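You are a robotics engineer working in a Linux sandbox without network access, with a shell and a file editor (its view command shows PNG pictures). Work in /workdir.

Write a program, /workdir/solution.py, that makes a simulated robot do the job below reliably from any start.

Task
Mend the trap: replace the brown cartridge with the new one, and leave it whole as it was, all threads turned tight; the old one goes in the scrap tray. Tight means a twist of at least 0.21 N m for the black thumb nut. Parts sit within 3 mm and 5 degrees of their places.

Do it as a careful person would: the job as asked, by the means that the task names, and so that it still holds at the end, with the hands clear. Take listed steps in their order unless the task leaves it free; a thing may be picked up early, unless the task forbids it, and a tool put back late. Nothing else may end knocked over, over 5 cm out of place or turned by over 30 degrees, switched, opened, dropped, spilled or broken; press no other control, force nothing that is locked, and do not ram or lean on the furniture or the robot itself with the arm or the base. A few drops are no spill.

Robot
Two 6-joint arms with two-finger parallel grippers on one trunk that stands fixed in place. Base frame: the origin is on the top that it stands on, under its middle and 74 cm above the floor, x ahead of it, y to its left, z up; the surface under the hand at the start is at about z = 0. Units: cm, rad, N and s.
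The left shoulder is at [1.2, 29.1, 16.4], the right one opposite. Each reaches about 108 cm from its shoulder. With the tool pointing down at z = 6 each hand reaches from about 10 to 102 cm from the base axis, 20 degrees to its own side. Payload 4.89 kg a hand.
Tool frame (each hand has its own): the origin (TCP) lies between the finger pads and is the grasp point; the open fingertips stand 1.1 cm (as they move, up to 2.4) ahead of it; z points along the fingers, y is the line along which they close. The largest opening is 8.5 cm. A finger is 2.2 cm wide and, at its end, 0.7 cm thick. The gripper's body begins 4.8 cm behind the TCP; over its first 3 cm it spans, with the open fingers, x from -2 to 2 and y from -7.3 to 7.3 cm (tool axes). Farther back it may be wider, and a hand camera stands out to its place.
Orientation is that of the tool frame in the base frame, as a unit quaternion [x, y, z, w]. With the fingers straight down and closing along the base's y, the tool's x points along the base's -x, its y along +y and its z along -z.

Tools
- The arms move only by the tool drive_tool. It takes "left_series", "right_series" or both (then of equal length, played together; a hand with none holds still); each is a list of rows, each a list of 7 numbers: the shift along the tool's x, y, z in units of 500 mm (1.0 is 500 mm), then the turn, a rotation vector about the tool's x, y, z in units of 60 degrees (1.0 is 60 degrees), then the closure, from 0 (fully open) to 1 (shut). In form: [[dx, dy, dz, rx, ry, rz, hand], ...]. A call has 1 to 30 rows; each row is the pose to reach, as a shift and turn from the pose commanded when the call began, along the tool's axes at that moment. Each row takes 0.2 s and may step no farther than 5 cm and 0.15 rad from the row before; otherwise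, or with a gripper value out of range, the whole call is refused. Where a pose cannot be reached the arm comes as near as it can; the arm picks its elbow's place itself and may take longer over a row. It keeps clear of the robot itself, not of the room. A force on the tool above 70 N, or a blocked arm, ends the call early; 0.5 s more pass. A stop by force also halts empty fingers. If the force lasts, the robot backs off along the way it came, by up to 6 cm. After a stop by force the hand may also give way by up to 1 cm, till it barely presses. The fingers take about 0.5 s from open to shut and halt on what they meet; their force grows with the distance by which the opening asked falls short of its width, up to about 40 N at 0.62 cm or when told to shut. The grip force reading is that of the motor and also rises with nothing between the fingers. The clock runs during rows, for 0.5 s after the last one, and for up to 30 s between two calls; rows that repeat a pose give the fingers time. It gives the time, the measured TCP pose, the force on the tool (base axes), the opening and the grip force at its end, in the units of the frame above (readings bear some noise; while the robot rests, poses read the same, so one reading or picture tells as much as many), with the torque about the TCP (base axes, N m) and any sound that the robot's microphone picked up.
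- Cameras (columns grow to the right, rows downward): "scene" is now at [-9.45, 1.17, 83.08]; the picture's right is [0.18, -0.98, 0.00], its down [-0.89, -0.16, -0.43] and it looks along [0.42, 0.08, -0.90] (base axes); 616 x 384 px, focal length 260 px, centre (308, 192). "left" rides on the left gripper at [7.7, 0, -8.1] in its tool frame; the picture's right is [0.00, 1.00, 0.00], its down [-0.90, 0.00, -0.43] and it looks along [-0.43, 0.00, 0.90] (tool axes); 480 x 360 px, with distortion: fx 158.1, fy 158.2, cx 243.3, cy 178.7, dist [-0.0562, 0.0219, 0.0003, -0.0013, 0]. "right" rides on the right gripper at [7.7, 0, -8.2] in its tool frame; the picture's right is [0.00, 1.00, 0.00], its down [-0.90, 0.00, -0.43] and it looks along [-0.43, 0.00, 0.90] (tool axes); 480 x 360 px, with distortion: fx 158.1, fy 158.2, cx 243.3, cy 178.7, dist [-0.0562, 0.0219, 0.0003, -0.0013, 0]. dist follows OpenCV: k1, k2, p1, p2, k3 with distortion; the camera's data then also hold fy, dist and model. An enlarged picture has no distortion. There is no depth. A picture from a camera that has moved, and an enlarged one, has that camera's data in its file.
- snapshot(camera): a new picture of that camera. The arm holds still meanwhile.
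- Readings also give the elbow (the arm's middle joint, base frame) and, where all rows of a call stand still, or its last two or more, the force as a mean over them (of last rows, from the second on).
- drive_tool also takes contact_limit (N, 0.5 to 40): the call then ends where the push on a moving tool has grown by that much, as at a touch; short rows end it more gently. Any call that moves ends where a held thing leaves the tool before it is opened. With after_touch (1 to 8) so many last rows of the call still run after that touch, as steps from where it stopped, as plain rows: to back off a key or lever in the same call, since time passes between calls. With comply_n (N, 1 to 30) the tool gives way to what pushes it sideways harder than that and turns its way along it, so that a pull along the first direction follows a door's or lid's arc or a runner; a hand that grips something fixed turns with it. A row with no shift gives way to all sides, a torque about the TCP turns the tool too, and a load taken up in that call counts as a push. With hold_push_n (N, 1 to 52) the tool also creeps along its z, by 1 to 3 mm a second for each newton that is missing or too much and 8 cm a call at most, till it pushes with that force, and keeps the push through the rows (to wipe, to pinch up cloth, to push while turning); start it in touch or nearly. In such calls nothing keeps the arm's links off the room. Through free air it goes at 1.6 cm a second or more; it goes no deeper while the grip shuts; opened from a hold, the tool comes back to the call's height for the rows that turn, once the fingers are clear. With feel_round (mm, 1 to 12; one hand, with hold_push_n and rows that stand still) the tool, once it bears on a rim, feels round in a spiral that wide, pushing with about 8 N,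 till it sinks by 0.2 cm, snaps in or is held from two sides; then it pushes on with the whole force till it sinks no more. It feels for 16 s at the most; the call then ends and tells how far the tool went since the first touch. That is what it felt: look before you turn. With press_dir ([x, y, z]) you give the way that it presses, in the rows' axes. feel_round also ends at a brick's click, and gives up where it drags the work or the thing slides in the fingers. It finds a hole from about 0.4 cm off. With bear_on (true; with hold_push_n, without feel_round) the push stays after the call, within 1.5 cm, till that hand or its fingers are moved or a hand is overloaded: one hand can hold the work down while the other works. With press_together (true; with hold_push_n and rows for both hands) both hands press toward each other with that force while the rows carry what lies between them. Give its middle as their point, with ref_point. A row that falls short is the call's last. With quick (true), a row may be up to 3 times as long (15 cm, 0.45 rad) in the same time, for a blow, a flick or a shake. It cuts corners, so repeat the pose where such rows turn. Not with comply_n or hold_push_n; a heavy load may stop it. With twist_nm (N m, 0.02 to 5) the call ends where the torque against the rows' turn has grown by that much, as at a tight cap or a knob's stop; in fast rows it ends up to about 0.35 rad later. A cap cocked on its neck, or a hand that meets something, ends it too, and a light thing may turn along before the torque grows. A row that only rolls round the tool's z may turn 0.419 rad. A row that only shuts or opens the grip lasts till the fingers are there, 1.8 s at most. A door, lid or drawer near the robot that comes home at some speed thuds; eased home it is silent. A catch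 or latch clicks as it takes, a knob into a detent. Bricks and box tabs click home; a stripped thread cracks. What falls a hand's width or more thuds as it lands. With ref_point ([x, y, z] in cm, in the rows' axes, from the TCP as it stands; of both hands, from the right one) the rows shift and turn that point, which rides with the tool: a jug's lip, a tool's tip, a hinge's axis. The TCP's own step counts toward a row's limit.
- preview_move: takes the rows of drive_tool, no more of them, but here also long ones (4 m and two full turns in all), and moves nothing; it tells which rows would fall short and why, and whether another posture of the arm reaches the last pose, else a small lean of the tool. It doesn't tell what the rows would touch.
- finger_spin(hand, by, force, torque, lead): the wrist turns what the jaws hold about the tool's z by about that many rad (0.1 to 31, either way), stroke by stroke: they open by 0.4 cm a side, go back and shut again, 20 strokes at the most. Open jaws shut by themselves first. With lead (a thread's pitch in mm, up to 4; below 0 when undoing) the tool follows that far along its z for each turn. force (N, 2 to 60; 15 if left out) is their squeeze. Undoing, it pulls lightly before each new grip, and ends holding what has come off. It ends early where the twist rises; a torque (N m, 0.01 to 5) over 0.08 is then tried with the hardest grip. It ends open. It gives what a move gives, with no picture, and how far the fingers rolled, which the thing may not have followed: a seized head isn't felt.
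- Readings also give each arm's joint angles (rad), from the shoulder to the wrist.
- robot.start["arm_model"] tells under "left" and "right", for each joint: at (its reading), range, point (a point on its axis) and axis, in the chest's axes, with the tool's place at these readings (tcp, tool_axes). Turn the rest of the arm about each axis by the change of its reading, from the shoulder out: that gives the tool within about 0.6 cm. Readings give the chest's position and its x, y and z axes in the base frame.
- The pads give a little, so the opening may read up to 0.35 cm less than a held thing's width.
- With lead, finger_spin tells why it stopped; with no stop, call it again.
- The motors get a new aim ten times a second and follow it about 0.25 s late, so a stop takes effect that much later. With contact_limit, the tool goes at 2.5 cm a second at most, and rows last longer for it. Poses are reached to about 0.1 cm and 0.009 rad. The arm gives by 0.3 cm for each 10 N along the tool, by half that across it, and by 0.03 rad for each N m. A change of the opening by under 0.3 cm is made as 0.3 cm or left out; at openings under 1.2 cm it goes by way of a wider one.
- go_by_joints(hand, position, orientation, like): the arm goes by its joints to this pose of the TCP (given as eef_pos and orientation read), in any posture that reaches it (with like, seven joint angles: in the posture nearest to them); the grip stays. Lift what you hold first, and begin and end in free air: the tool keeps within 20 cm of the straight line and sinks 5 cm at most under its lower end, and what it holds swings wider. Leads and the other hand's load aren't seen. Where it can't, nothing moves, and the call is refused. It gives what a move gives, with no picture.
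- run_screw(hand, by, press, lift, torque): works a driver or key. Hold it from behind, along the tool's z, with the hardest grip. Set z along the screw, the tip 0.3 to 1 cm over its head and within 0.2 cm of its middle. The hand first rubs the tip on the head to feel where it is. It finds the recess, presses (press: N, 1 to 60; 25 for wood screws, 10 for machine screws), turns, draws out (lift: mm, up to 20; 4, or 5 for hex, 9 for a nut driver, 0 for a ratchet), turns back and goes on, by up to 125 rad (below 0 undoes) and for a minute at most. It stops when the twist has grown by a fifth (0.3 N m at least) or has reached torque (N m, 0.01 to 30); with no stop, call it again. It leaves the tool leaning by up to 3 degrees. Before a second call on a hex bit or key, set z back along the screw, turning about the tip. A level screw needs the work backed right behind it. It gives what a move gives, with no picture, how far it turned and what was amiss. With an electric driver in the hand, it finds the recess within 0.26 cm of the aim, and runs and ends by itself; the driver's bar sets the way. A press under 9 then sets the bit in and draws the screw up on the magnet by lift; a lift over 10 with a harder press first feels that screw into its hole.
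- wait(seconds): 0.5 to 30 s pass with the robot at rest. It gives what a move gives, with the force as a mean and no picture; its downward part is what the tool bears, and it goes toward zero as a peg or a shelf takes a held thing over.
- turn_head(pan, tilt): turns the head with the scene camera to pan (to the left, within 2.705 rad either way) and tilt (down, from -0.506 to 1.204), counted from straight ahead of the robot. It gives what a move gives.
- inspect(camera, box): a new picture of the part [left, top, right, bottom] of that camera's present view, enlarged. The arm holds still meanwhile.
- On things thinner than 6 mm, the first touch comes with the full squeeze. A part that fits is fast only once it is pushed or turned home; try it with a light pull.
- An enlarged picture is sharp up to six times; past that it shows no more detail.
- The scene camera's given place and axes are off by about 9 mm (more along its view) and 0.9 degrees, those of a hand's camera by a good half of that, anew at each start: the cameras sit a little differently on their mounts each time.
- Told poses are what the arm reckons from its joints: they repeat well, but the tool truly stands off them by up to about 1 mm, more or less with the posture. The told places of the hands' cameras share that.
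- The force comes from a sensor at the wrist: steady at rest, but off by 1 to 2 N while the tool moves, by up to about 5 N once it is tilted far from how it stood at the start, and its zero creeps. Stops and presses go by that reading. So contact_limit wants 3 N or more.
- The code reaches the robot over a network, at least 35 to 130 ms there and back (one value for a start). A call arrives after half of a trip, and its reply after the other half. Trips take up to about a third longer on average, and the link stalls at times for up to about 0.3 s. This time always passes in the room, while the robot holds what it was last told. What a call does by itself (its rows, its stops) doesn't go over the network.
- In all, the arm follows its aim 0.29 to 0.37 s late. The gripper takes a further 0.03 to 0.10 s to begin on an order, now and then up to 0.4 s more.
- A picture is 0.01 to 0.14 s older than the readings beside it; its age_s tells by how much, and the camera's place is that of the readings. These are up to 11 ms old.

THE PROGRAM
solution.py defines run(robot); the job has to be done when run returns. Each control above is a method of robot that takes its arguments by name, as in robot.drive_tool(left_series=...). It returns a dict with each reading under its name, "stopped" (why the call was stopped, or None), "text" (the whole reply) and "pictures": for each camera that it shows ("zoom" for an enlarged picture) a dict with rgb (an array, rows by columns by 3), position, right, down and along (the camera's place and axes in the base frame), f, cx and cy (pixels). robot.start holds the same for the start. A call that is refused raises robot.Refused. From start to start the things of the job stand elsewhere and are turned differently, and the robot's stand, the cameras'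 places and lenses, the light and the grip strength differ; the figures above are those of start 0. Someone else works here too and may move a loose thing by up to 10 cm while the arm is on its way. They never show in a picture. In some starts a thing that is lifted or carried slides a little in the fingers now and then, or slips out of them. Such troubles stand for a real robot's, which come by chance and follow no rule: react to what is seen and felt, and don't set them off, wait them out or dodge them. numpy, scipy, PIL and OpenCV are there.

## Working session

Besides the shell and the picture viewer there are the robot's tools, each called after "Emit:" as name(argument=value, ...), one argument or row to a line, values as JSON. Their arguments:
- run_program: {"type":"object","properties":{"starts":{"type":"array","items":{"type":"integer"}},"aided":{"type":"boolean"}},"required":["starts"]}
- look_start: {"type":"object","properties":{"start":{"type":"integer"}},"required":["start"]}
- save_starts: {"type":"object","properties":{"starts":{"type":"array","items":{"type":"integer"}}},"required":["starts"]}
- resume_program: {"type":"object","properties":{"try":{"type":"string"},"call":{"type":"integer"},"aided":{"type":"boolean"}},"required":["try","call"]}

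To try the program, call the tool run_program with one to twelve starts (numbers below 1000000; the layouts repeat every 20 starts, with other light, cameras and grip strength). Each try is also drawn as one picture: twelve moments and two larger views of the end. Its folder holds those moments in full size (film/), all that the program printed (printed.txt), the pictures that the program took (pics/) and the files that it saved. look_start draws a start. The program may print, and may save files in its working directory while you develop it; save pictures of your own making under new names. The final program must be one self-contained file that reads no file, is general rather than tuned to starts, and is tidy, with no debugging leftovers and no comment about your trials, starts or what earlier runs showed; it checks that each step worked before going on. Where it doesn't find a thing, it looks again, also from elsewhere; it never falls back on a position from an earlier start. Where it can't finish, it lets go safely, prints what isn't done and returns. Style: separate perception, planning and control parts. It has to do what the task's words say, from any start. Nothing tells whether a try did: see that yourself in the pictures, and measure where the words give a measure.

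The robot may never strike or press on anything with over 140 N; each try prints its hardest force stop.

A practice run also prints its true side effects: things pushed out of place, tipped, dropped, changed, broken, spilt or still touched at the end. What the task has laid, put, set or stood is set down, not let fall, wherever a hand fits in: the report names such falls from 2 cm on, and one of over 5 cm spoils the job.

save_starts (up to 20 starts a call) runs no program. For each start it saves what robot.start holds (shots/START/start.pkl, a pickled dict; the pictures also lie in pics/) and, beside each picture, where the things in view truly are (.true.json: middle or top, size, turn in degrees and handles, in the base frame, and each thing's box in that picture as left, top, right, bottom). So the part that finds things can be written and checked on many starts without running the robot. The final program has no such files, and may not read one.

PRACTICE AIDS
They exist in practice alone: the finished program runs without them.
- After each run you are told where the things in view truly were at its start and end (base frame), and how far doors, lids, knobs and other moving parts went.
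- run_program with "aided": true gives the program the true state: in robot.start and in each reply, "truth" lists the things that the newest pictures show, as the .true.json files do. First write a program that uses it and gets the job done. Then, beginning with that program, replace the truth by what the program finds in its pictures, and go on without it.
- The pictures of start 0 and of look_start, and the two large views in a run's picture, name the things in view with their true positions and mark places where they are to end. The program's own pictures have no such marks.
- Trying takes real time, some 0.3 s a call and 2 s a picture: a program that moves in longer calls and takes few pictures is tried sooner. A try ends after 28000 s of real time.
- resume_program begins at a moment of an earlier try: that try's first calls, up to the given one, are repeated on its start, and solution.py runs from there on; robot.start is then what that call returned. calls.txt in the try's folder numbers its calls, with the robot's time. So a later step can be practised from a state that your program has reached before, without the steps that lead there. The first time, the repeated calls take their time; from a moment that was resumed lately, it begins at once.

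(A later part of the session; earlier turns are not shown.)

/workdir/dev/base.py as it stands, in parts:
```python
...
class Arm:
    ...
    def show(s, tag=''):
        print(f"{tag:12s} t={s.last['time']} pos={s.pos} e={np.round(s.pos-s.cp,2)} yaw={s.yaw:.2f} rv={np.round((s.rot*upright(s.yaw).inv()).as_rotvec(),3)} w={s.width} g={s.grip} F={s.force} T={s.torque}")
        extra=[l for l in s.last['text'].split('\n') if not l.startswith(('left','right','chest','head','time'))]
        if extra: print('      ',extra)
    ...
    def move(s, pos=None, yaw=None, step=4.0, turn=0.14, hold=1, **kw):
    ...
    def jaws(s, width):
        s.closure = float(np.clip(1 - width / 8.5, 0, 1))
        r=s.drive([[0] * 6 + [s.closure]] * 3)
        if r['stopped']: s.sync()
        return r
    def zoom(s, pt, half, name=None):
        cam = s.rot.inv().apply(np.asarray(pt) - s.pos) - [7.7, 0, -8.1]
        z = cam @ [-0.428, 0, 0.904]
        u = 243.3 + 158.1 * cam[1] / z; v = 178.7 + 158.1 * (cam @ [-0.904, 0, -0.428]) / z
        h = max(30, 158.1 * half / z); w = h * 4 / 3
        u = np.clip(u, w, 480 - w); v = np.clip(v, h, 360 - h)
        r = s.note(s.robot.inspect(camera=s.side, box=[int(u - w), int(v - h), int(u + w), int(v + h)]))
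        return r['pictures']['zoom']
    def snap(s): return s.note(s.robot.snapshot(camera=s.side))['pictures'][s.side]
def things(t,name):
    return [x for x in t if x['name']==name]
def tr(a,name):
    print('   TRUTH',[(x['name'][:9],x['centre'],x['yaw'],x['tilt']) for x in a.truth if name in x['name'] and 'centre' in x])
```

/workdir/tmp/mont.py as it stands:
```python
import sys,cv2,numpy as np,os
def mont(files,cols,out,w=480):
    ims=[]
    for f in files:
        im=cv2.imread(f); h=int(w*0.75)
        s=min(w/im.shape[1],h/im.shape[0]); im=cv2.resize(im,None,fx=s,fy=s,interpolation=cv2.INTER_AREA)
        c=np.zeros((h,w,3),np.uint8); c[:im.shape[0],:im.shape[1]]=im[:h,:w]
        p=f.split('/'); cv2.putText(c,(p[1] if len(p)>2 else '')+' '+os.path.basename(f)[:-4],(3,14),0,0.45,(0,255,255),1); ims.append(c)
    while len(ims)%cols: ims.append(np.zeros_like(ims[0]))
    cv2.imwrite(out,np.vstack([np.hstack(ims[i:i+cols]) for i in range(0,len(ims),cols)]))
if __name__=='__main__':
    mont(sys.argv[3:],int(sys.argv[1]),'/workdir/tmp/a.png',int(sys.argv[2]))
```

```bash
cd /workdir; D=$(ls -d runs/* | tail -1); echo $D; cat $D/printed.txt | cut -c1-200; python3 tmp/mont.py 4 480 $(ls $D/pics/*.png | tail -n 20)
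```

```text
runs/008_start0
at bar       t=238.6 pos=[28.47 -5.01 12.86] e=[-0.03 -0.01  0.01] yaw=1.57 rv=[ 0.004 -0.001 -0.006] w=4.4 g=0.1 F=[ 0.1 -0.2  0.1] T=[0.04 0.01 0.  ]
grip         t=240.1 pos=[28.47 -5.02 12.88] e=[-0.03 -0.02  0.03] yaw=1.57 rv=[ 0.001 -0.001 -0.006] w=2.4 g=39.5 F=[ 0.2  -0.48  0.7 ] T=[0.02 0.06 0.01]
lift         t=242.1 pos=[28.45 -5.02 15.48] e=[-0.05 -0.02 -0.02] yaw=1.57 rv=[ 0.004 -0.001 -0.006] w=2.4 g=39.1 F=[ 0.5  0.4 -1.2] T=[-0.05  0.07  0.  ]
   TRUTH [('red clamp', [28.5, -5.0, 18.0], -90.0, 0)]
down         t=249.0 pos=[ 15.9  -11.94   2.6 ] e=[0. 0. 0.] yaw=1.57 rv=[ 0.004 -0.001 -0.   ] w=2.4 g=40.3 F=[ 0.7 -0.1  0.6] T=[0.13 0.06 0.  ]
       ["stopped in row 8 (right hand): the force on the tool changed by as much as was asked; the commanded pose now lies on the row's line, as far along as the tool got"]
   TRUTH [('red clamp', [15.9, -11.9, 0.6], -90.0, 0)]
at hood      t=260.2 pos=[28.49 -4.92  9.27] e=[-0.01  0.08 -0.03] yaw=1.57 rv=[ 0.     0.003 -0.   ] w=7.6 g=0.1 F=[0.  0.4 1.2] T=[-0.07 -0.02  0.  ]
grip         t=261.7 pos=[28.48 -4.93  9.3 ] e=[-0.02  0.07  0.  ] yaw=1.57 rv=[ 0.     0.003 -0.   ] w=5.8 g=39.9 F=[ 0.35 -0.6   1.25] T=[ 0.08  0.04 -0.01]
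lift         t=263.4 pos=[28.47 -4.93 10.93] e=[-0.03  0.07 -0.07] yaw=1.57 rv=[ 0.     0.003 -0.   ] w=5.8 g=39.4 F=[ 0.5 -1.3 -0.6] T=[0.17 0.07 0.  ]
   TRUTH [('clear tra', [28.5, -5.0, 19.5], -90.0, 0)]
down         t=270.0 pos=[40.02 -7.91  5.99] e=[0. 0. 0.] yaw=1.57 rv=[ 0.     0.003 -0.   ] w=5.8 g=39.3 F=[ 0.1 -0.6  1. ] T=[ 0.09 -0.01  0.01]
       ["stopped in row 6 (right hand): the force on the tool changed by as much as was asked; the commanded pose now lies on the row's line, as far along as the tool got"]
   TRUTH [('clear tra', [40.0, -8.0, 3.5], -90.0, 0)]
at cart      t=281.4 pos=[28.47 -5.    8.32] e=[-0.03  0.    0.02] yaw=1.57 rv=[-0.001 -0.004 -0.   ] w=6.0 g=0.1 F=[ 0.4 -0.4  0.1] T=[0.05 0.04 0.02]
grip         t=282.9 pos=[28.47 -5.    8.34] e=[-0.03  0.    0.04] yaw=1.57 rv=[-0.001 -0.004 -0.   ] w=4.0 g=39.6 F=[ 0.36 -0.49  0.68] T=[0.02 0.06 0.02]
lift         t=284.8 pos=[28.49 -5.03 10.49] e=[-0.01 -0.03 -0.01] yaw=1.57 rv=[-0.001 -0.004 -0.   ] w=4.0 g=39.1 F=[ 0.2 -0.6 -0.7] T=[0.09 0.04 0.  ]
   TRUTH [('brown car', [28.5, -5.0, 17.7], -90.0, 0)]
down         t=292.0 pos=[30.5  17.91  5.45] e=[0. 0. 0.] yaw=0.80 rv=[-0.004 -0.006 -0.   ] w=4.0 g=39.5 F=[ 0.6 -0.6  0.8] T=[0.06 0.06 0.01]
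       ["stopped in row 6 (right hand): the force on the tool changed by as much as was asked; the commanded pose now lies on the row's line, as far along as the tool got"]
   TRUTH [('brown car', [30.5, 18.0, 3.2], -134.0, 0)]
```

View /workdir/tmp/a.png

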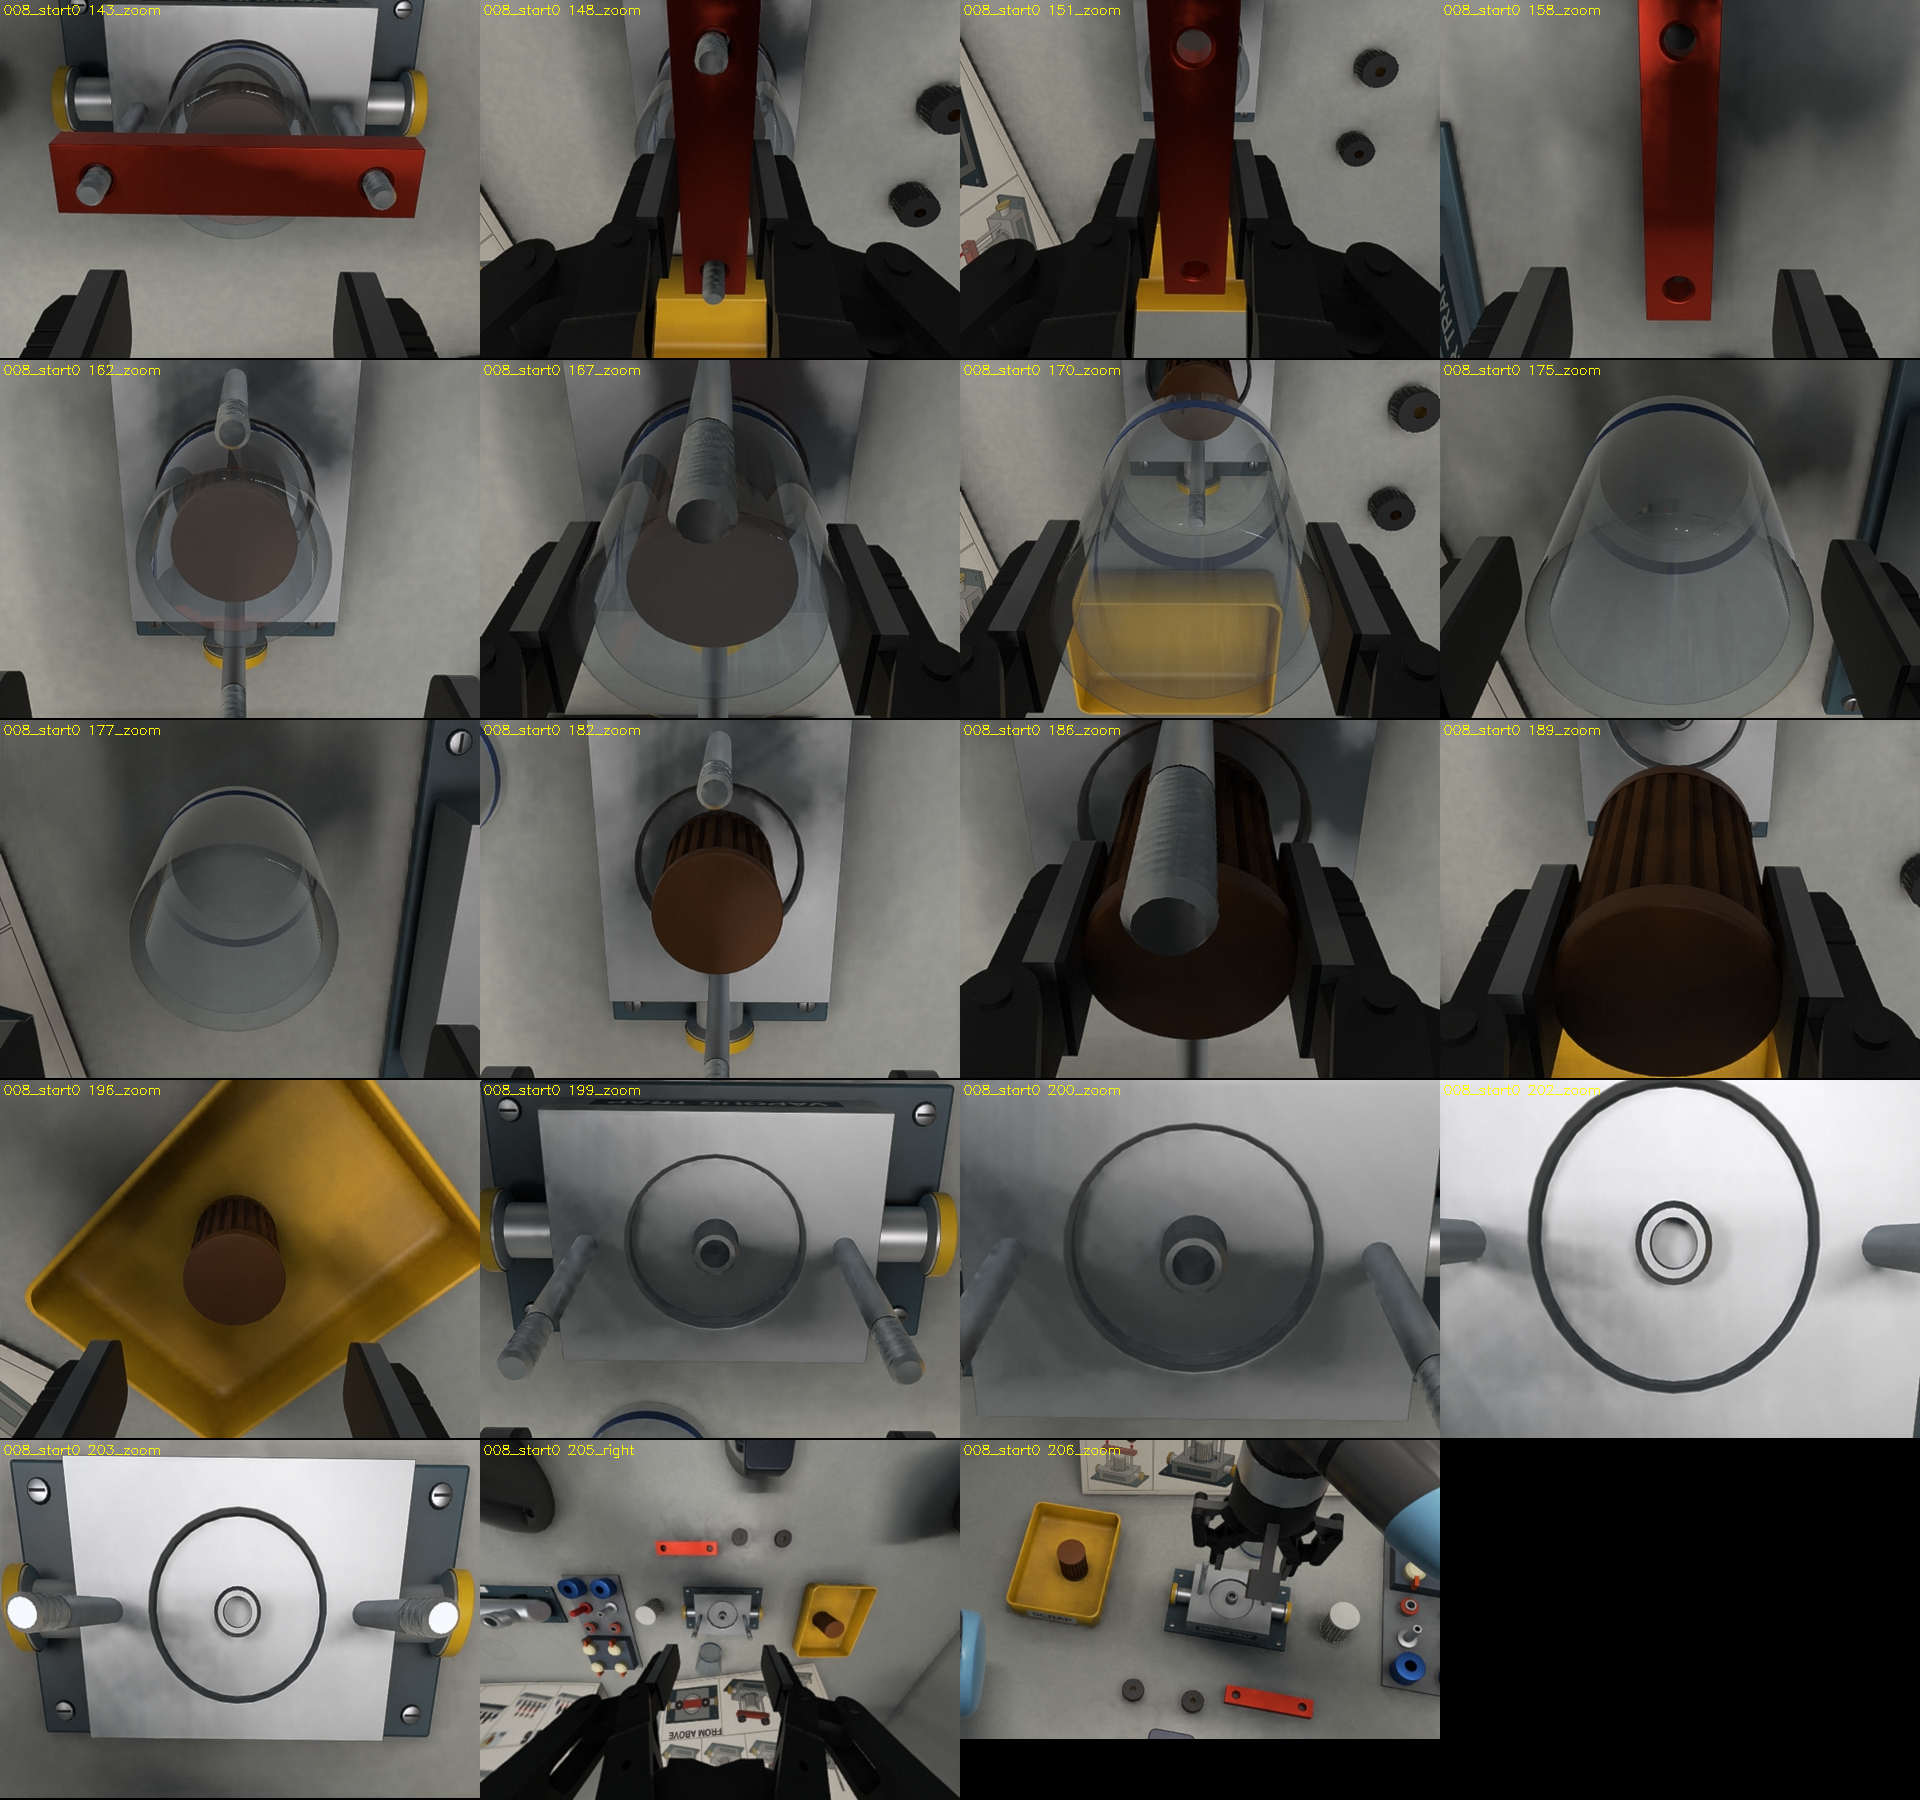

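```bash
cd /workdir; tail -1 runs/008_start0/calls.txt; cat > dev/e7.py <<'E'
def run(robot):
    a=Arm(robot,'right')
    T=np.array([28.5,-5,0.]); Y=np.pi/2
    def Z(p,z): return np.array([p[0],p[1],z],float)
    def tries(zs,ze,offs,tag):
        for o in offs:
            p=T+[o[0],o[1],0]
            a.move(Z(p,zs)); a.move(Z(p,ze),contact_limit=6,step=0.4); a.show(f'{tag}{o}')
            if o!=(0,0): a.move(Z(a.cp,zs))
    P=[28.0,-20.1]
    a.move(Z(P,22),Y); a.move(Z(P,11)); a.zoom(Z(P,3),5); a.move(Z(P,5.0),contact_limit=5); a.jaws(0); a.show('grip'); a.move(Z(P,20)); a.zoom(a.pos-[0,0,2.2],4); a.move(Z(T,20))
    tries(10.5,8.0,[(0,0.15),(0,0.3),(0.45,0),(0,0)],'cart'); tr(a,'new'); a.zoom(Z(T,7),4); tr(a,'new')
    a.jaws(6); a.move(Z(T,20)); a.zoom(Z(T,7),5); tr(a,'new'); a.jaws(7.6)
    P=[40.0,-8.0]
    a.move(Z(P,20)); a.move(Z(P,10)); a.move(Z(P,6.0),contact_limit=5); a.jaws(0); a.show('grip'); a.move(Z(P,22)); a.move(Z(T,22))
    tries(11,9.0,[(0,0.15),(0,0.3),(0.4,0),(0,0)],'hood'); a.jaws(7.6); a.move(Z(T,18)); a.zoom(Z(T,7),5); tr(a,'hood'); a.jaws(4.4)
    P=[15.9,-11.9]
    a.move(Z(P,18)); a.move(Z(P,4)); a.move(Z(P,2.6),contact_limit=5); a.jaws(0); a.show('grip'); a.move(Z(P,18)); a.move(Z(T,18))
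    tries(16,12.6,[(0,0.15),(0,0.3),(0.25,0),(0,0)],'bar'); a.jaws(4.4); a.move(Z(T,18)); a.zoom(Z(T,11),6); tr(a,'bar')
    P=[14.0,6.0]
    a.move(Z(P,18),3.5-np.pi); a.move(Z(P,4)); a.move(Z(P,2.6),contact_limit=5); a.jaws(0); a.show('grip'); a.move(Z(P,18))
    T=T+[0,4.4,0]; a.move(Z(T,18)); a.move(None,3.5,turn=0.41)
    tries(16,14.5,[(0,0.15),(0,0.3),(0.25,0),(0,0)],'nut'); a.zoom(Z(T,13),3); tr(a,'thumb')
    z=a.pos[2]
    for i in range(9):
        r=a.move(Z(T,z-0.1-0.125*5.6/6.283),-2.1,turn=0.3,hold=2,twist_nm=0.15); a.show(f'stroke{i}')
        if r['stopped']: break
        z=a.pos[2]
        if i<2:
            a.move(Z(T,z+0.2),hold=3); a.show('pull'); a.move(Z(T,z))
        a.jaws(4.4); a.move(Z(T,z),3.5,turn=0.41); a.jaws(0); z+=0.1
    for i in range(8):
        a.move(None,a.yaw-0.05,turn=0.02,hold=4); a.show('tight')
        if abs(a.torque[2])>0.3: break
    a.jaws(4.4); a.show('open'); a.zoom(Z(T,13),3); tr(a,'thumb')
E
cat dev/base.py dev/e7.py > solution.py
```

```text
171 301.8 s inspect
```

Emit:
resume_program(
  try="008_start0",
  call=171,
  aided=true,
)

```text
start 0: the program ran to its end; ended at 530 s after 127 calls; force stops 0; side effects: none; picture: runs/009_start0/film.png
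truly, at the start (base frame, cm): new cartridge middle [28.0, -20.1, 2.8], turned 31.0 degrees; clear trap hood middle [28.5, -5.0, 6.8], turned -90.0 degrees; red clamp bar middle [28.5, -5.0, 10.9], turned -90.0 degrees; black thumb nut middle [28.5, -0.6, 12.4], turned -90.0 degrees; black thumb nut middle [28.5, -9.4, 12.4], turned -90.0 degrees; brown cartridge middle [28.5, -5.0, 6.1], turned -90.0 degrees; scrap tray top [30.5, 19.0, 0.4], turned -90.0 degrees; cream stem knob middle [43.5, -30.0, 2.8], turned 90.0 degrees; cream stem knob middle [43.5, -36.0, 2.8], turned 90.0 degrees; cream stem knob middle [36.9, -30.0, 2.8], turned -90.0 degrees; cream stem knob middle [36.9, -36.0, 2.8], turned -90.0 degrees; leaflet middle [56.9, 0.9, 13.3], turned -80.0 degrees; fittings board middle [33.5, -33.0, 1.5], turned -90.0 degrees; centring ring middle [32.9, -30.0, 1.8], turned -90.0 degrees; centring ring middle [32.9, -36.0, 1.8], turned -90.0 degrees; hose nipple middle [28.3, -30.0, 2.6], turned -90.0 degrees
truly, at the end (base frame, cm): new cartridge middle [28.5, -5.0, 6.1], turned 32.0 degrees; clear trap hood middle [28.5, -5.0, 6.8], turned -90.0 degrees; red clamp bar middle [28.5, -5.0, 11.2], turned -90.0 degrees; black thumb nut middle [28.5, -0.6, 12.3], turned 160.0 degrees; black thumb nut middle [13.9, -2.0, 0.9], turned 164.0 degrees; brown cartridge middle [30.6, 18.0, 3.2], turned -125.0 degrees; scrap tray top [30.5, 19.0, 0.4], turned -90.0 degrees; scrap tray middle [30.5, 19.0, 2.0], turned -90.0 degrees; leaflet middle [56.9, 0.9, 13.3], turned -80.0 degrees; hose nipple middle [28.3, -30.0, 2.6], turned -90.0 degrees; knurled union nut middle [23.5, -29.7, 1.9], turned -90.0 degrees; centring ring middle [32.9, -30.0, 1.8], turned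 -90.0 degrees; cream stem knob middle [36.9, -30.0, 2.8], turned -90.0 degrees; cream stem knob middle [43.5, -30.0, 2.8], turned 90.0 degrees; fittings board middle [33.5, -33.0, 1.5], turned -90.0 degrees; blanking plug middle [28.3, -36.0, 2.6], turned -90.0 degrees
 yaw=-2.10 rv=[0.    0.    0.003] w=3.0 g=39.6 F=[-0.28 -0.43  0.33] T=[0.08 0.03 0.01]
stroke3      t=467.0 pos=[28.5  -0.64 14.44] e=[ 0.   -0.04  0.06] yaw=-2.10 rv=[0.    0.    0.001] w=2.92 g=39.9 F=[-0.26 -0.28  1.01] T=[0.04 0.01 0.  ]
stroke4      t=478.6 pos=[28.47 -0.62 14.33] e=[-0.03 -0.02  0.  ] yaw=-2.10 rv=[-0.002 -0.001  0.003] w=2.96 g=39.4 F=[-0.11 -0.06  0.67] T=[0.   0.   0.02]
stroke5      t=490.6 pos=[28.5  -0.61 14.22] e=[ 0.   -0.01  0.  ] yaw=-2.10 rv=[-0.002 -0.001  0.001] w=3.0 g=39.5 F=[-0.84 -0.45  0.63] T=[ 0.03 -0.18 -0.03]
stroke6      t=502.6 pos=[28.49 -0.62 14.1 ] e=[-0.01 -0.02 -0.01] yaw=-2.10 rv=[0.    0.    0.003] w=2.92 g=39.8 F=[-0.31 -0.7   0.43] T=[ 0.13  0.06 -0.02]
stroke7      t=511.1 pos=[28.5  -0.6  14.08] e=[0. 0. 0.] yaw=2.28 rv=[-0.001  0.007  0.   ] w=2.96 g=39.3 F=[ 0.2  0.4 -0.2] T=[-0.08  0.   -0.15]
       ['stopped in row 5 (right hand): the torque grew by the amount asked; the commanded pose is now the measured one']
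tight        t=513.2 pos=[28.5  -0.59 14.08] e=[0.   0.01 0.  ] yaw=2.23 rv=[-0.001  0.003  0.011] w=2.96 g=39.8 F=[ 0.61 -0.27  0.2 ] T=[0.01 0.22 0.07]
tight        t=515.3 pos=[28.49 -0.58 14.08] e=[-0.01  0.02  0.  ] yaw=2.18 rv=[-0.005  0.003  0.014] w=2.96 g=39.7 F=[ 0.64 -0.59  0.62] T=[0.08 0.2  0.05]
tight        t=517.4 pos=[28.49 -0.59 14.08] e=[-0.01  0.01  0.  ] yaw=2.13 rv=[-0.001  0.003  0.014] w=2.96 g=39.8 F=[ 0.54 -0.4   0.32] T=[0.07 0.07 0.12]
tight        t=519.5 pos=[28.49 -0.59 14.08] e=[-0.01  0.01  0.  ] yaw=2.08 rv=[-0.002  0.001  0.013] w=2.96 g=39.5 F=[ 0.32 -0.42  0.68] T=[0.02 0.02 0.09]
tight        t=521.6 pos=[28.5  -0.59 14.07] e=[ 0.    0.01 -0.01] yaw=2.03 rv=[-0.001  0.003  0.013] w=2.96 g=40.1 F=[ 0.27 -0.81  0.45] T=[ 0.08 -0.01  0.09]
tight        t=523.7 pos=[28.5  -0.59 14.07] e=[ 0.    0.01 -0.01] yaw=1.98 rv=[-0.002  0.001  0.013] w=2.96 g=39.3 F=[ 0.22 -0.84  0.54] T=[0.09 0.   0.07]
tight        t=525.8 pos=[28.5  -0.59 14.07] e=[ 0.    0.01 -0.01] yaw=1.93 rv=[-0.001  0.003  0.015] w=2.96 g=39.9 F=[ 0.33 -0.68 -0.01] T=[0.06 0.   0.06]
tight        t=528.0 pos=[28.5  -0.59 14.07] e=[ 0.    0.01 -0.01] yaw=1.88 rv=[-0.    -0.     0.011] w=2.96 g=40.1 F=[ 0.09 -0.01  0.46] T=[0.02 0.02 0.05]
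open         t=529.4 pos=[28.5  -0.59 14.07] e=[ 0.    0.01 -0.01] yaw=1.88 rv=[-0.    -0.     0.011] w=4.44 g=0.1 F=[0.03 0.13 0.4 ] T=[-0.04  0.    0.  ]
   TRUTH [('black thu', [28.5, -0.6, 12.3], 160.0, 0), ('black thu', [13.9, -2.0, 0.9], 164.0, 0)]
```

```bash
cd /workdir; D=$(ls -d runs/* | tail -1); echo $D; cat $D/printed.txt | cut -c1-180; python3 tmp/mont.py 4 480 $(ls $D/pics/*.png | tail -n 8)
```

```text
runs/009_start0
grip         t=311.4 pos=[ 28.   -20.07   5.03] e=[0.   0.03 0.03] yaw=1.57 rv=[-0.    -0.003 -0.006] w=3.92 g=39.5 F=[ 0.42 -0.49  0.91] T=[0.04 0.06 0.02]
cart(0, 0.15) t=318.0 pos=[28.57 -4.85  9.49] e=[0. 0. 0.] yaw=1.57 rv=[-0.    -0.003 -0.   ] w=3.92 g=39.3 F=[ 0.1 -2.4  1.7] T=[ 0.02  0.   -0.01]
       ["stopped in row 5 (right hand): the force on the tool changed by as much as was asked; the commanded pose now lies on the row's line, as far along as the tool got"]
cart(0, 0.3) t=321.8 pos=[28.46 -4.71  9.59] e=[0. 0. 0.] yaw=1.57 rv=[-0.006 -0.003  0.   ] w=3.92 g=39.4 F=[ 1.  -1.1  0.8] T=[0.04 0.1  0.01]
       ["stopped in row 5 (right hand): the force on the tool changed by as much as was asked; the commanded pose now lies on the row's line, as far along as the tool got"]
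cart(0.45, 0) t=325.5 pos=[28.94 -4.98  9.73] e=[0. 0. 0.] yaw=1.57 rv=[0.003 0.006 0.   ] w=3.92 g=39.5 F=[ 0.5 -0.3  1.1] T=[0.06 0.01 0.02]
       ["stopped in row 5 (right hand): the force on the tool changed by as much as was asked; the commanded pose now lies on the row's line, as far along as the tool got"]
cart(0, 0)   t=329.9 pos=[28.52 -4.93  8.32] e=[0. 0. 0.] yaw=1.57 rv=[ 0.006 -0.003 -0.   ] w=3.92 g=40.0 F=[ 0.2 -0.1  1.2] T=[ 0.04  0.   -0.01]
       ["stopped in row 8 (right hand): the force on the tool changed by as much as was asked; the commanded pose now lies on the row's line, as far along as the tool got"]
   TRUTH [('new cartr', [28.5, -5.0, 6.1], 32.0, 0)]
   TRUTH [('new cartr', [28.5, -5.0, 6.1], 32.0, 0)]
   TRUTH [('new cartr', [28.5, -5.0, 6.1], 32.0, 0)]
grip         t=341.6 pos=[39.98 -8.01  6.06] e=[-0.02 -0.01  0.06] yaw=1.57 rv=[-0.003  0.    -0.   ] w=5.8 g=40.0 F=[ 0.05 -0.74  0.51] T=[0.12 0.   0.  ]
hood(0, 0.15) t=347.8 pos=[28.51 -4.93  9.84] e=[0. 0. 0.] yaw=1.57 rv=[-0.003  0.     0.   ] w=5.8 g=39.1 F=[-0.8 -1.6 -0.7] T=[ 0.06 -0.13  0.01]
       ["stopped in row 5 (right hand): the force on the tool changed by as much as was asked; the commanded pose now lies on the row's line, as far along as the tool got"]
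hood(0, 0.3) t=351.7 pos=[28.51 -4.58 10.02] e=[0. 0. 0.] yaw=1.57 rv=[ 0.003 -0.     0.   ] w=5.8 g=39.1 F=[ 0.5 -0.4  1.7] T=[ 0.1  -0.01  0.  ]
       ["stopped in row 5 (right hand): the force on the tool changed by as much as was asked; the commanded pose now lies on the row's line, as far along as the tool got"]
hood(0.4, 0) t=355.4 pos=[28.9  -5.   10.03] e=[0. 0. 0.] yaw=1.57 rv=[ 0.003 -0.     0.   ] w=5.8 g=39.6 F=[0.  0.  1.4] T=[ 0.05 -0.08  0.01]
       ["stopped in row 5 (right hand): the force on the tool changed by as much as was asked; the commanded pose now lies on the row's line, as far along as the tool got"]
hood(0, 0)   t=359.5 pos=[28.49 -4.96  9.35] e=[0. 0. 0.] yaw=1.57 rv=[-0.006 -0.003  0.   ] w=5.8 g=40.3 F=[ 0.1 -0.5  0.3] T=[ 0.14 -0.02  0.01]
       ["stopped in row 6 (right hand): the force on the tool changed by as much as was asked; the commanded pose now lies on the row's line, as far along as the tool got"]
   TRUTH [('clear tra', [28.5, -5.0, 6.8], -90.0, 0)]
grip         t=370.5 pos=[ 15.86 -11.92   2.58] e=[-0.04 -0.02 -0.02] yaw=1.57 rv=[0.004 0.001 0.   ] w=2.4 g=39.9 F=[ 0.1  -0.12  0.96] T=[-0.1  -0.02  0.  ]
bar(0, 0.15) t=377.7 pos=[28.49 -4.92 12.87] e=[0. 0. 0.] yaw=1.57 rv=[0.004 0.001 0.   ] w=2.4 g=39.5 F=[-0.2 -0.4  1.4] T=[ 0.07 -0.04  0.  ]
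       ["stopped in row 10 (right hand): the force on the tool changed by as much as was asked; the commanded pose now lies on the row's line, as far along as the tool got"]
bar(0, 0.3)  t=381.3 pos=[28.47 -4.73 15.17] e=[0. 0. 0.] yaw=1.57 rv=[0.001 0.001 0.   ] w=2.4 g=39.9 F=[ 0.4 -1.8  0.1] T=[0.06 0.   0.  ]
       ["stopped in row 4 (right hand): the force on the tool changed by as much as was asked; the commanded pose now lies on the row's line, as far along as the tool got"]
bar(0.25, 0) t=385.0 pos=[28.86 -4.92 15.2 ] e=[0. 0. 0.] yaw=1.57 rv=[-0.006  0.     0.   ] w=2.4 g=39.1 F=[ 0.8 -0.6  0.9] T=[0.13 0.07 0.  ]
       ["stopped in row 4 (right hand): the force on the tool changed by as much as was asked; the commanded pose now lies on the row's line, as far along as the tool got"]
bar(0, 0)    t=389.9 pos=[28.44 -5.01 12.9 ] e=[0. 0. 0.] yaw=1.57 rv=[0.001 0.001 0.   ] w=2.4 g=39.5 F=[-0.1 -0.5  1.6] T=[ 0.05 -0.02 -0.01]
       ["stopped in row 10 (right hand): the force on the tool changed by as much as was asked; the commanded pose now lies on the row's line, as far along as the tool got"]
   TRUTH [('red clamp', [28.4, -5.0, 10.9], -90.0, 0)]
grip         t=400.1 pos=[13.98  6.03  2.61] e=[-0.02  0.03  0.01] yaw=0.36 rv=[ 0.004  0.003 -0.   ] w=2.88 g=39.6 F=[-0.03  0.31  0.38] T=[-0.03 -0.01  0.02]
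nut(0, 0.15) t=408.6 pos=[28.51 -0.55 14.93] e=[0. 0. 0.] yaw=3.50 rv=[-0.002  0.002  0.   ] w=2.88 g=39.7 F=[ 1.9 -3.2 -0.2] T=[0.01 0.1  0.01]
       ["stopped in row 5 (right hand): the force on the tool changed by as much as was asked; the commanded pose now lies on the row's line, as far along as the tool got"]
nut(0, 0.3)  t=412.3 pos=[28.44 -0.17 15.16] e=[0. 0. 0.] yaw=3.50 rv=[-0.     0.002 -0.   ] w=2.88 g=39.5 F=[-0.1 -0.9  1.5] T=[ 0.17 -0.03  0.01]
       ["stopped in row 5 (right hand): the force on the tool changed by as much as was asked; the commanded pose now lies on the row's line, as far along as the tool got"]
nut(0.25, 0) t=416.1 pos=[28.67 -0.58 15.07] e=[0. 0. 0.] yaw=3.50 rv=[-0.     0.002 -0.   ] w=2.88 g=40.2 F=[-1.6 -0.2  0.8] T=[ 0.09 -0.06  0.01]
       ["stopped in row 5 (right hand): the force on the tool changed by as much as was asked; the commanded pose now lies on the row's line, as far along as the tool got"]
nut(0, 0)    t=419.9 pos=[28.52 -0.6  14.8 ] e=[0. 0. 0.] yaw=3.50 rv=[-0.     0.002 -0.   ] w=2.88 g=40.1 F=[ 0.1 -0.5  0.6] T=[ 0.15 -0.05  0.01]
       ["stopped in row 5 (right hand): the force on the tool changed by as much as was asked; the commanded pose now lies on the row's line, as far along as the tool got"]
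   TRUTH [('black thu', [28.5, -0.6, 13.1], -26.0, 0), ('black thu', [13.9, -2.0, 0.9], 164.0, 0)]
stroke0      t=424.9 pos=[28.51 -0.58 14.68] e=[0.01 0.02 0.09] yaw=-2.10 rv=[0.002 0.001 0.001] w=2.88 g=39.9 F=[-0.14 -1.25  3.1 ] T=[ 0.13 -0.04  0.03]
pull         t=426.4 pos=[28.51 -0.58 14.68] e=[ 0.01  0.02 -0.2 ] yaw=-2.10 rv=[0.002 0.001 0.006] w=2.88 g=40.1 F=[ 0.46 -0.29 -5.22] T=[ 0.18 -0.05 -0.03]
stroke1      t=439.2 pos=[28.52 -0.61 14.55] e=[ 0.02 -0.01 -0.02] yaw=-2.10 rv=[0.    0.    0.004] w=2.96 g=39.9 F=[-0.07 -0.17  0.28] T=[-0.02 -0.1  -0.01]
pull         t=441.7 pos=[28.52 -0.61 14.56] e=[ 0.02 -0.01 -0.19] yaw=-2.10 rv=[0.    0.    0.004] w=2.96 g=40.2 F=[ 0.3   0.48 -1.3 ] T=[ 0.02 -0.08 -0.02]
stroke2      t=455.4 pos=[28.5  -0.62 14.49] e=[ 0.   -0.02  0.05] yaw=-2.10 rv=[0.    0.    0.003] w=3.0 g=39.6 F=[-0.28 -0.43  0.33] T=[0.08 0.03 0.01]
stroke3      t=467.0 pos=[28.5  -0.64 14.44] e=[ 0.   -0.04  0.06] yaw=-2.10 rv=[0.    0.    0.001] w=2.92 g=39.9 F=[-0.26 -0.28  1.01] T=[0.04 0.01 0.  ]
stroke4      t=478.6 pos=[28.47 -0.62 14.33] e=[-0.03 -0.02  0.  ] yaw=-2.10 rv=[-0.002 -0.001  0.003] w=2.96 g=39.4 F=[-0.11 -0.06  0.67] T=[0.   0.   0.02]
stroke5      t=490.6 pos=[28.5  -0.61 14.22] e=[ 0.   -0.01  0.  ] yaw=-2.10 rv=[-0.002 -0.001  0.001] w=3.0 g=39.5 F=[-0.84 -0.45  0.63] T=[ 0.03 -0.18 -0.03]
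stroke6      t=502.6 pos=[28.49 -0.62 14.1 ] e=[-0.01 -0.02 -0.01] yaw=-2.10 rv=[0.    0.    0.003] w=2.92 g=39.8 F=[-0.31 -0.7   0.43] T=[ 0.13  0.06 -0.02]
stroke7      t=511.1 pos=[28.5  -0.6  14.08] e=[0. 0. 0.] yaw=2.28 rv=[-0.001  0.007  0.   ] w=2.96 g=39.3 F=[ 0.2  0.4 -0.2] T=[-0.08  0.   -0.15]
       ['stopped in row 5 (right hand): the torque grew by the amount asked; the commanded pose is now the measured one']
tight        t=513.2 pos=[28.5  -0.59 14.08] e=[0.   0.01 0.  ] yaw=2.23 rv=[-0.001  0.003  0.011] w=2.96 g=39.8 F=[ 0.61 -0.27  0.2 ] T=[0.01 0.22 0.07]
tight        t=515.3 pos=[28.49 -0.58 14.08] e=[-0.01  0.02  0.  ] yaw=2.18 rv=[-0.005  0.003  0.014] w=2.96 g=39.7 F=[ 0.64 -0.59  0.62] T=[0.08 0.2  0.05]
tight        t=517.4 pos=[28.49 -0.59 14.08] e=[-0.01  0.01  0.  ] yaw=2.13 rv=[-0.001  0.003  0.014] w=2.96 g=39.8 F=[ 0.54 -0.4   0.32] T=[0.07 0.07 0.12]
tight        t=519.5 pos=[28.49 -0.59 14.08] e=[-0.01  0.01  0.  ] yaw=2.08 rv=[-0.002  0.001  0.013] w=2.96 g=39.5 F=[ 0.32 -0.42  0.68] T=[0.02 0.02 0.09]
tight        t=521.6 pos=[28.5  -0.59 14.07] e=[ 0.    0.01 -0.01] yaw=2.03 rv=[-0.001  0.003  0.013] w=2.96 g=40.1 F=[ 0.27 -0.81  0.45] T=[ 0.08 -0.01  0.09]
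tight        t=523.7 pos=[28.5  -0.59 14.07] e=[ 0.    0.01 -0.01] yaw=1.98 rv=[-0.002  0.001  0.013] w=2.96 g=39.3 F=[ 0.22 -0.84  0.54] T=[0.09 0.   0.07]
tight        t=525.8 pos=[28.5  -0.59 14.07] e=[ 0.    0.01 -0.01] yaw=1.93 rv=[-0.001  0.003  0.015] w=2.96 g=39.9 F=[ 0.33 -0.68 -0.01] T=[0.06 0.   0.06]
tight        t=528.0 pos=[28.5  -0.59 14.07] e=[ 0.    0.01 -0.01] yaw=1.88 rv=[-0.    -0.     0.011] w=2.96 g=40.1 F=[ 0.09 -0.01  0.46] T=[0.02 0.02 0.05]
open         t=529.4 pos=[28.5  -0.59 14.07] e=[ 0.    0.01 -0.01] yaw=1.88 rv=[-0.    -0.     0.011] w=4.44 g=0.1 F=[0.03 0.13 0.4 ] T=[-0.04  0.    0.  ]
   TRUTH [('black thu', [28.5, -0.6, 12.3], 160.0, 0), ('black thu', [13.9, -2.0, 0.9], 164.0, 0)]
```

View /workdir/tmp/a.png

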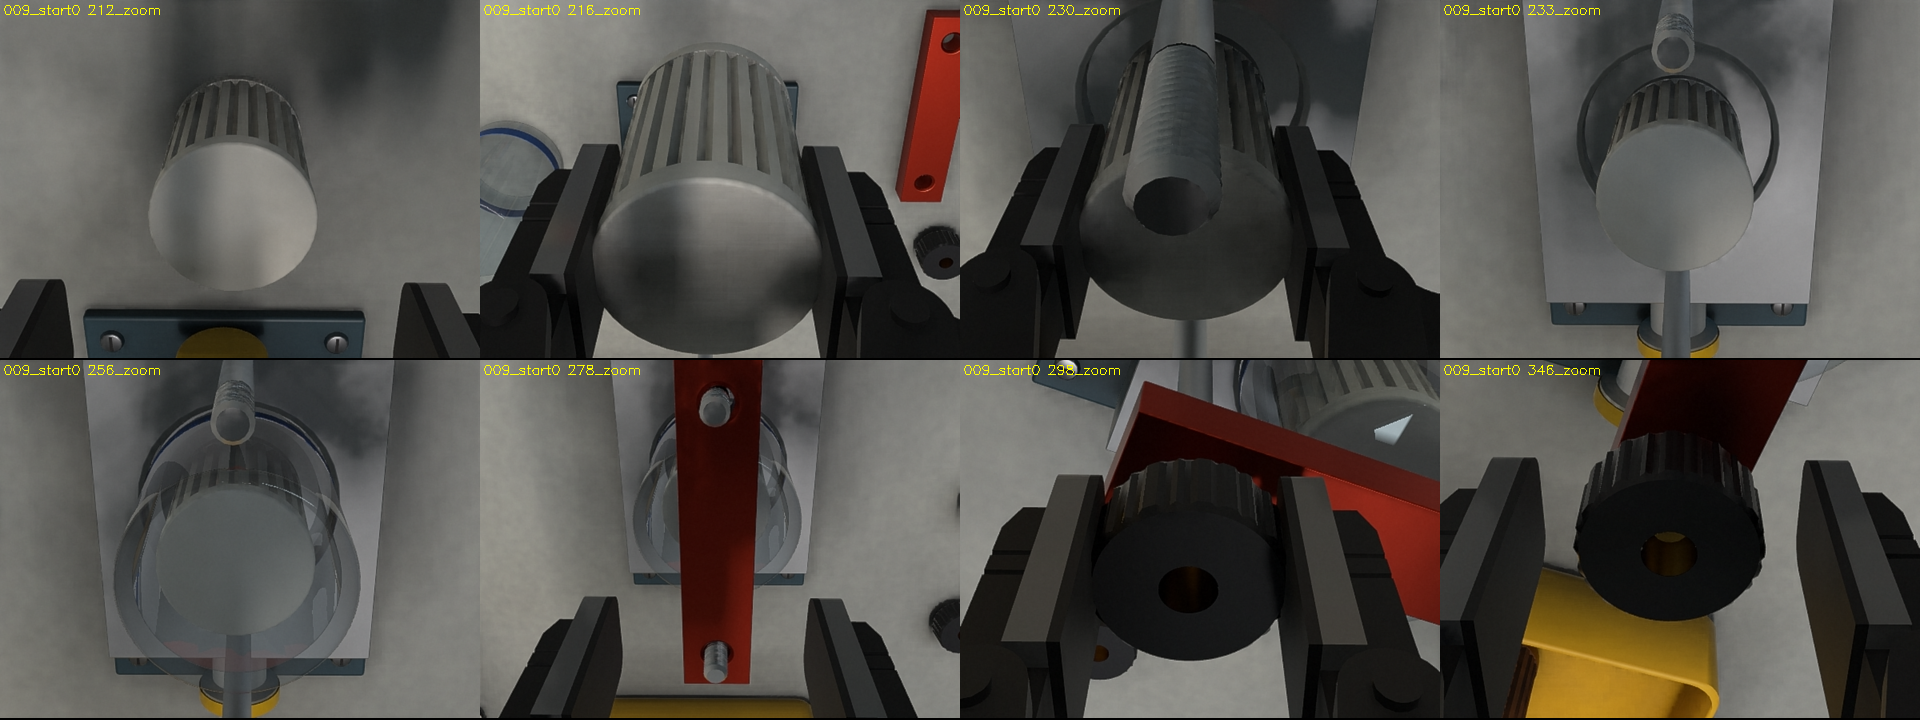

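```bash
cd /workdir; cat > dev/e8.py <<'E'
def run(robot):
    def Z(p,z): return np.array([p[0],p[1],z],float)
    T=np.array(things(robot.start['truth'],'red clamp bar')[0]['centre']); T[2]=0
    l = Arm(robot,'left')
    l.move([50,36,44],0)
    r=robot.turn_head(pan=0.0,tilt=1.15)
    p=robot.snapshot(camera='scene')['pictures']['scene']
    pts=np.array([[x,y,0] for x in (2,56) for y in (-42,42)])-p['position']
    u=p['cx']+p['f']*(pts@p['right'])/(pts@p['along']); v=p['cy']+p['f']*(pts@p['down'])/(pts@p['along'])
    r=robot.inspect(camera='scene',box=[int(u.min()),int(v.min()),int(u.max()),int(v.max())])
    log={'T':T.tolist(),'t0':r['truth']}
    a=Arm(robot,'right')
    a.move([a.pos[0],a.pos[1],max(34,a.pos[2])],0); a.move(Z(T,34))
    a.move(Z(T,19),-np.pi/2)
    for y in (-np.pi/2,0,np.pi/2,np.pi):
        a.move(None,y,turn=0.41); a.zoom(Z(T,9),8)
    tr(a,'new')
    P=np.array(things(a.truth,'new cartridge')[0]['centre']) if things(a.truth,'new cartridge') else np.array(things(log['t0'],'new cartridge')[0]['centre'])
    for it in range(3):
        d=P-T; yaw=np.arctan2(d[1],d[0])+np.pi
        if yaw>3.4: yaw-=2*np.pi
        if yaw<-2.0: yaw=-2.0
        if P[0]<18: yaw=np.pi/2 if P[1]<T[1]-3 else -np.pi/2
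        a.move(None,yaw,turn=0.41); a.move(Z(P,19)); a.zoom(Z(P,3),9); tr(a,'new')
        Q=np.array(things(a.truth,'new cartridge')[0]['centre'])
        if np.linalg.norm(Q-P)>0.3: P=Q; print('MOVED'); continue
        a.jaws(6.0); a.move(Z(P,9.5)); a.zoom(Z(P,3),5); tr(a,'new')
        Q=np.array(things(a.truth,'new cartridge')[0]['centre']) if things(a.truth,'new cartridge') else P+5
        if np.linalg.norm(Q-P)>0.3: P=Q; print('MOVED late'); a.move(Z(a.cp,19)); continue
        break
    a.move(Z(P,5),contact_limit=6); a.jaws(0); a.show('grip')
    for q in (Z(P,8),Z(P,20),Z(T+[-6,8,0],20),Z(P,20),Z(P,7)):
        a.move(q); a.show('carry')
        if q[2]>7 and q[0]==P[0] or a.last['stopped'] or a.width<3: a.zoom(a.pos-[0,0,2.2],4.5); tr(a,'new')
        if a.width<3: a.snap(); tr(a,'new'); break
    json.dump(log,open('log.json','w'))
E
cat dev/base.py dev/e8.py > solution.py
```

```text
(no output)
```

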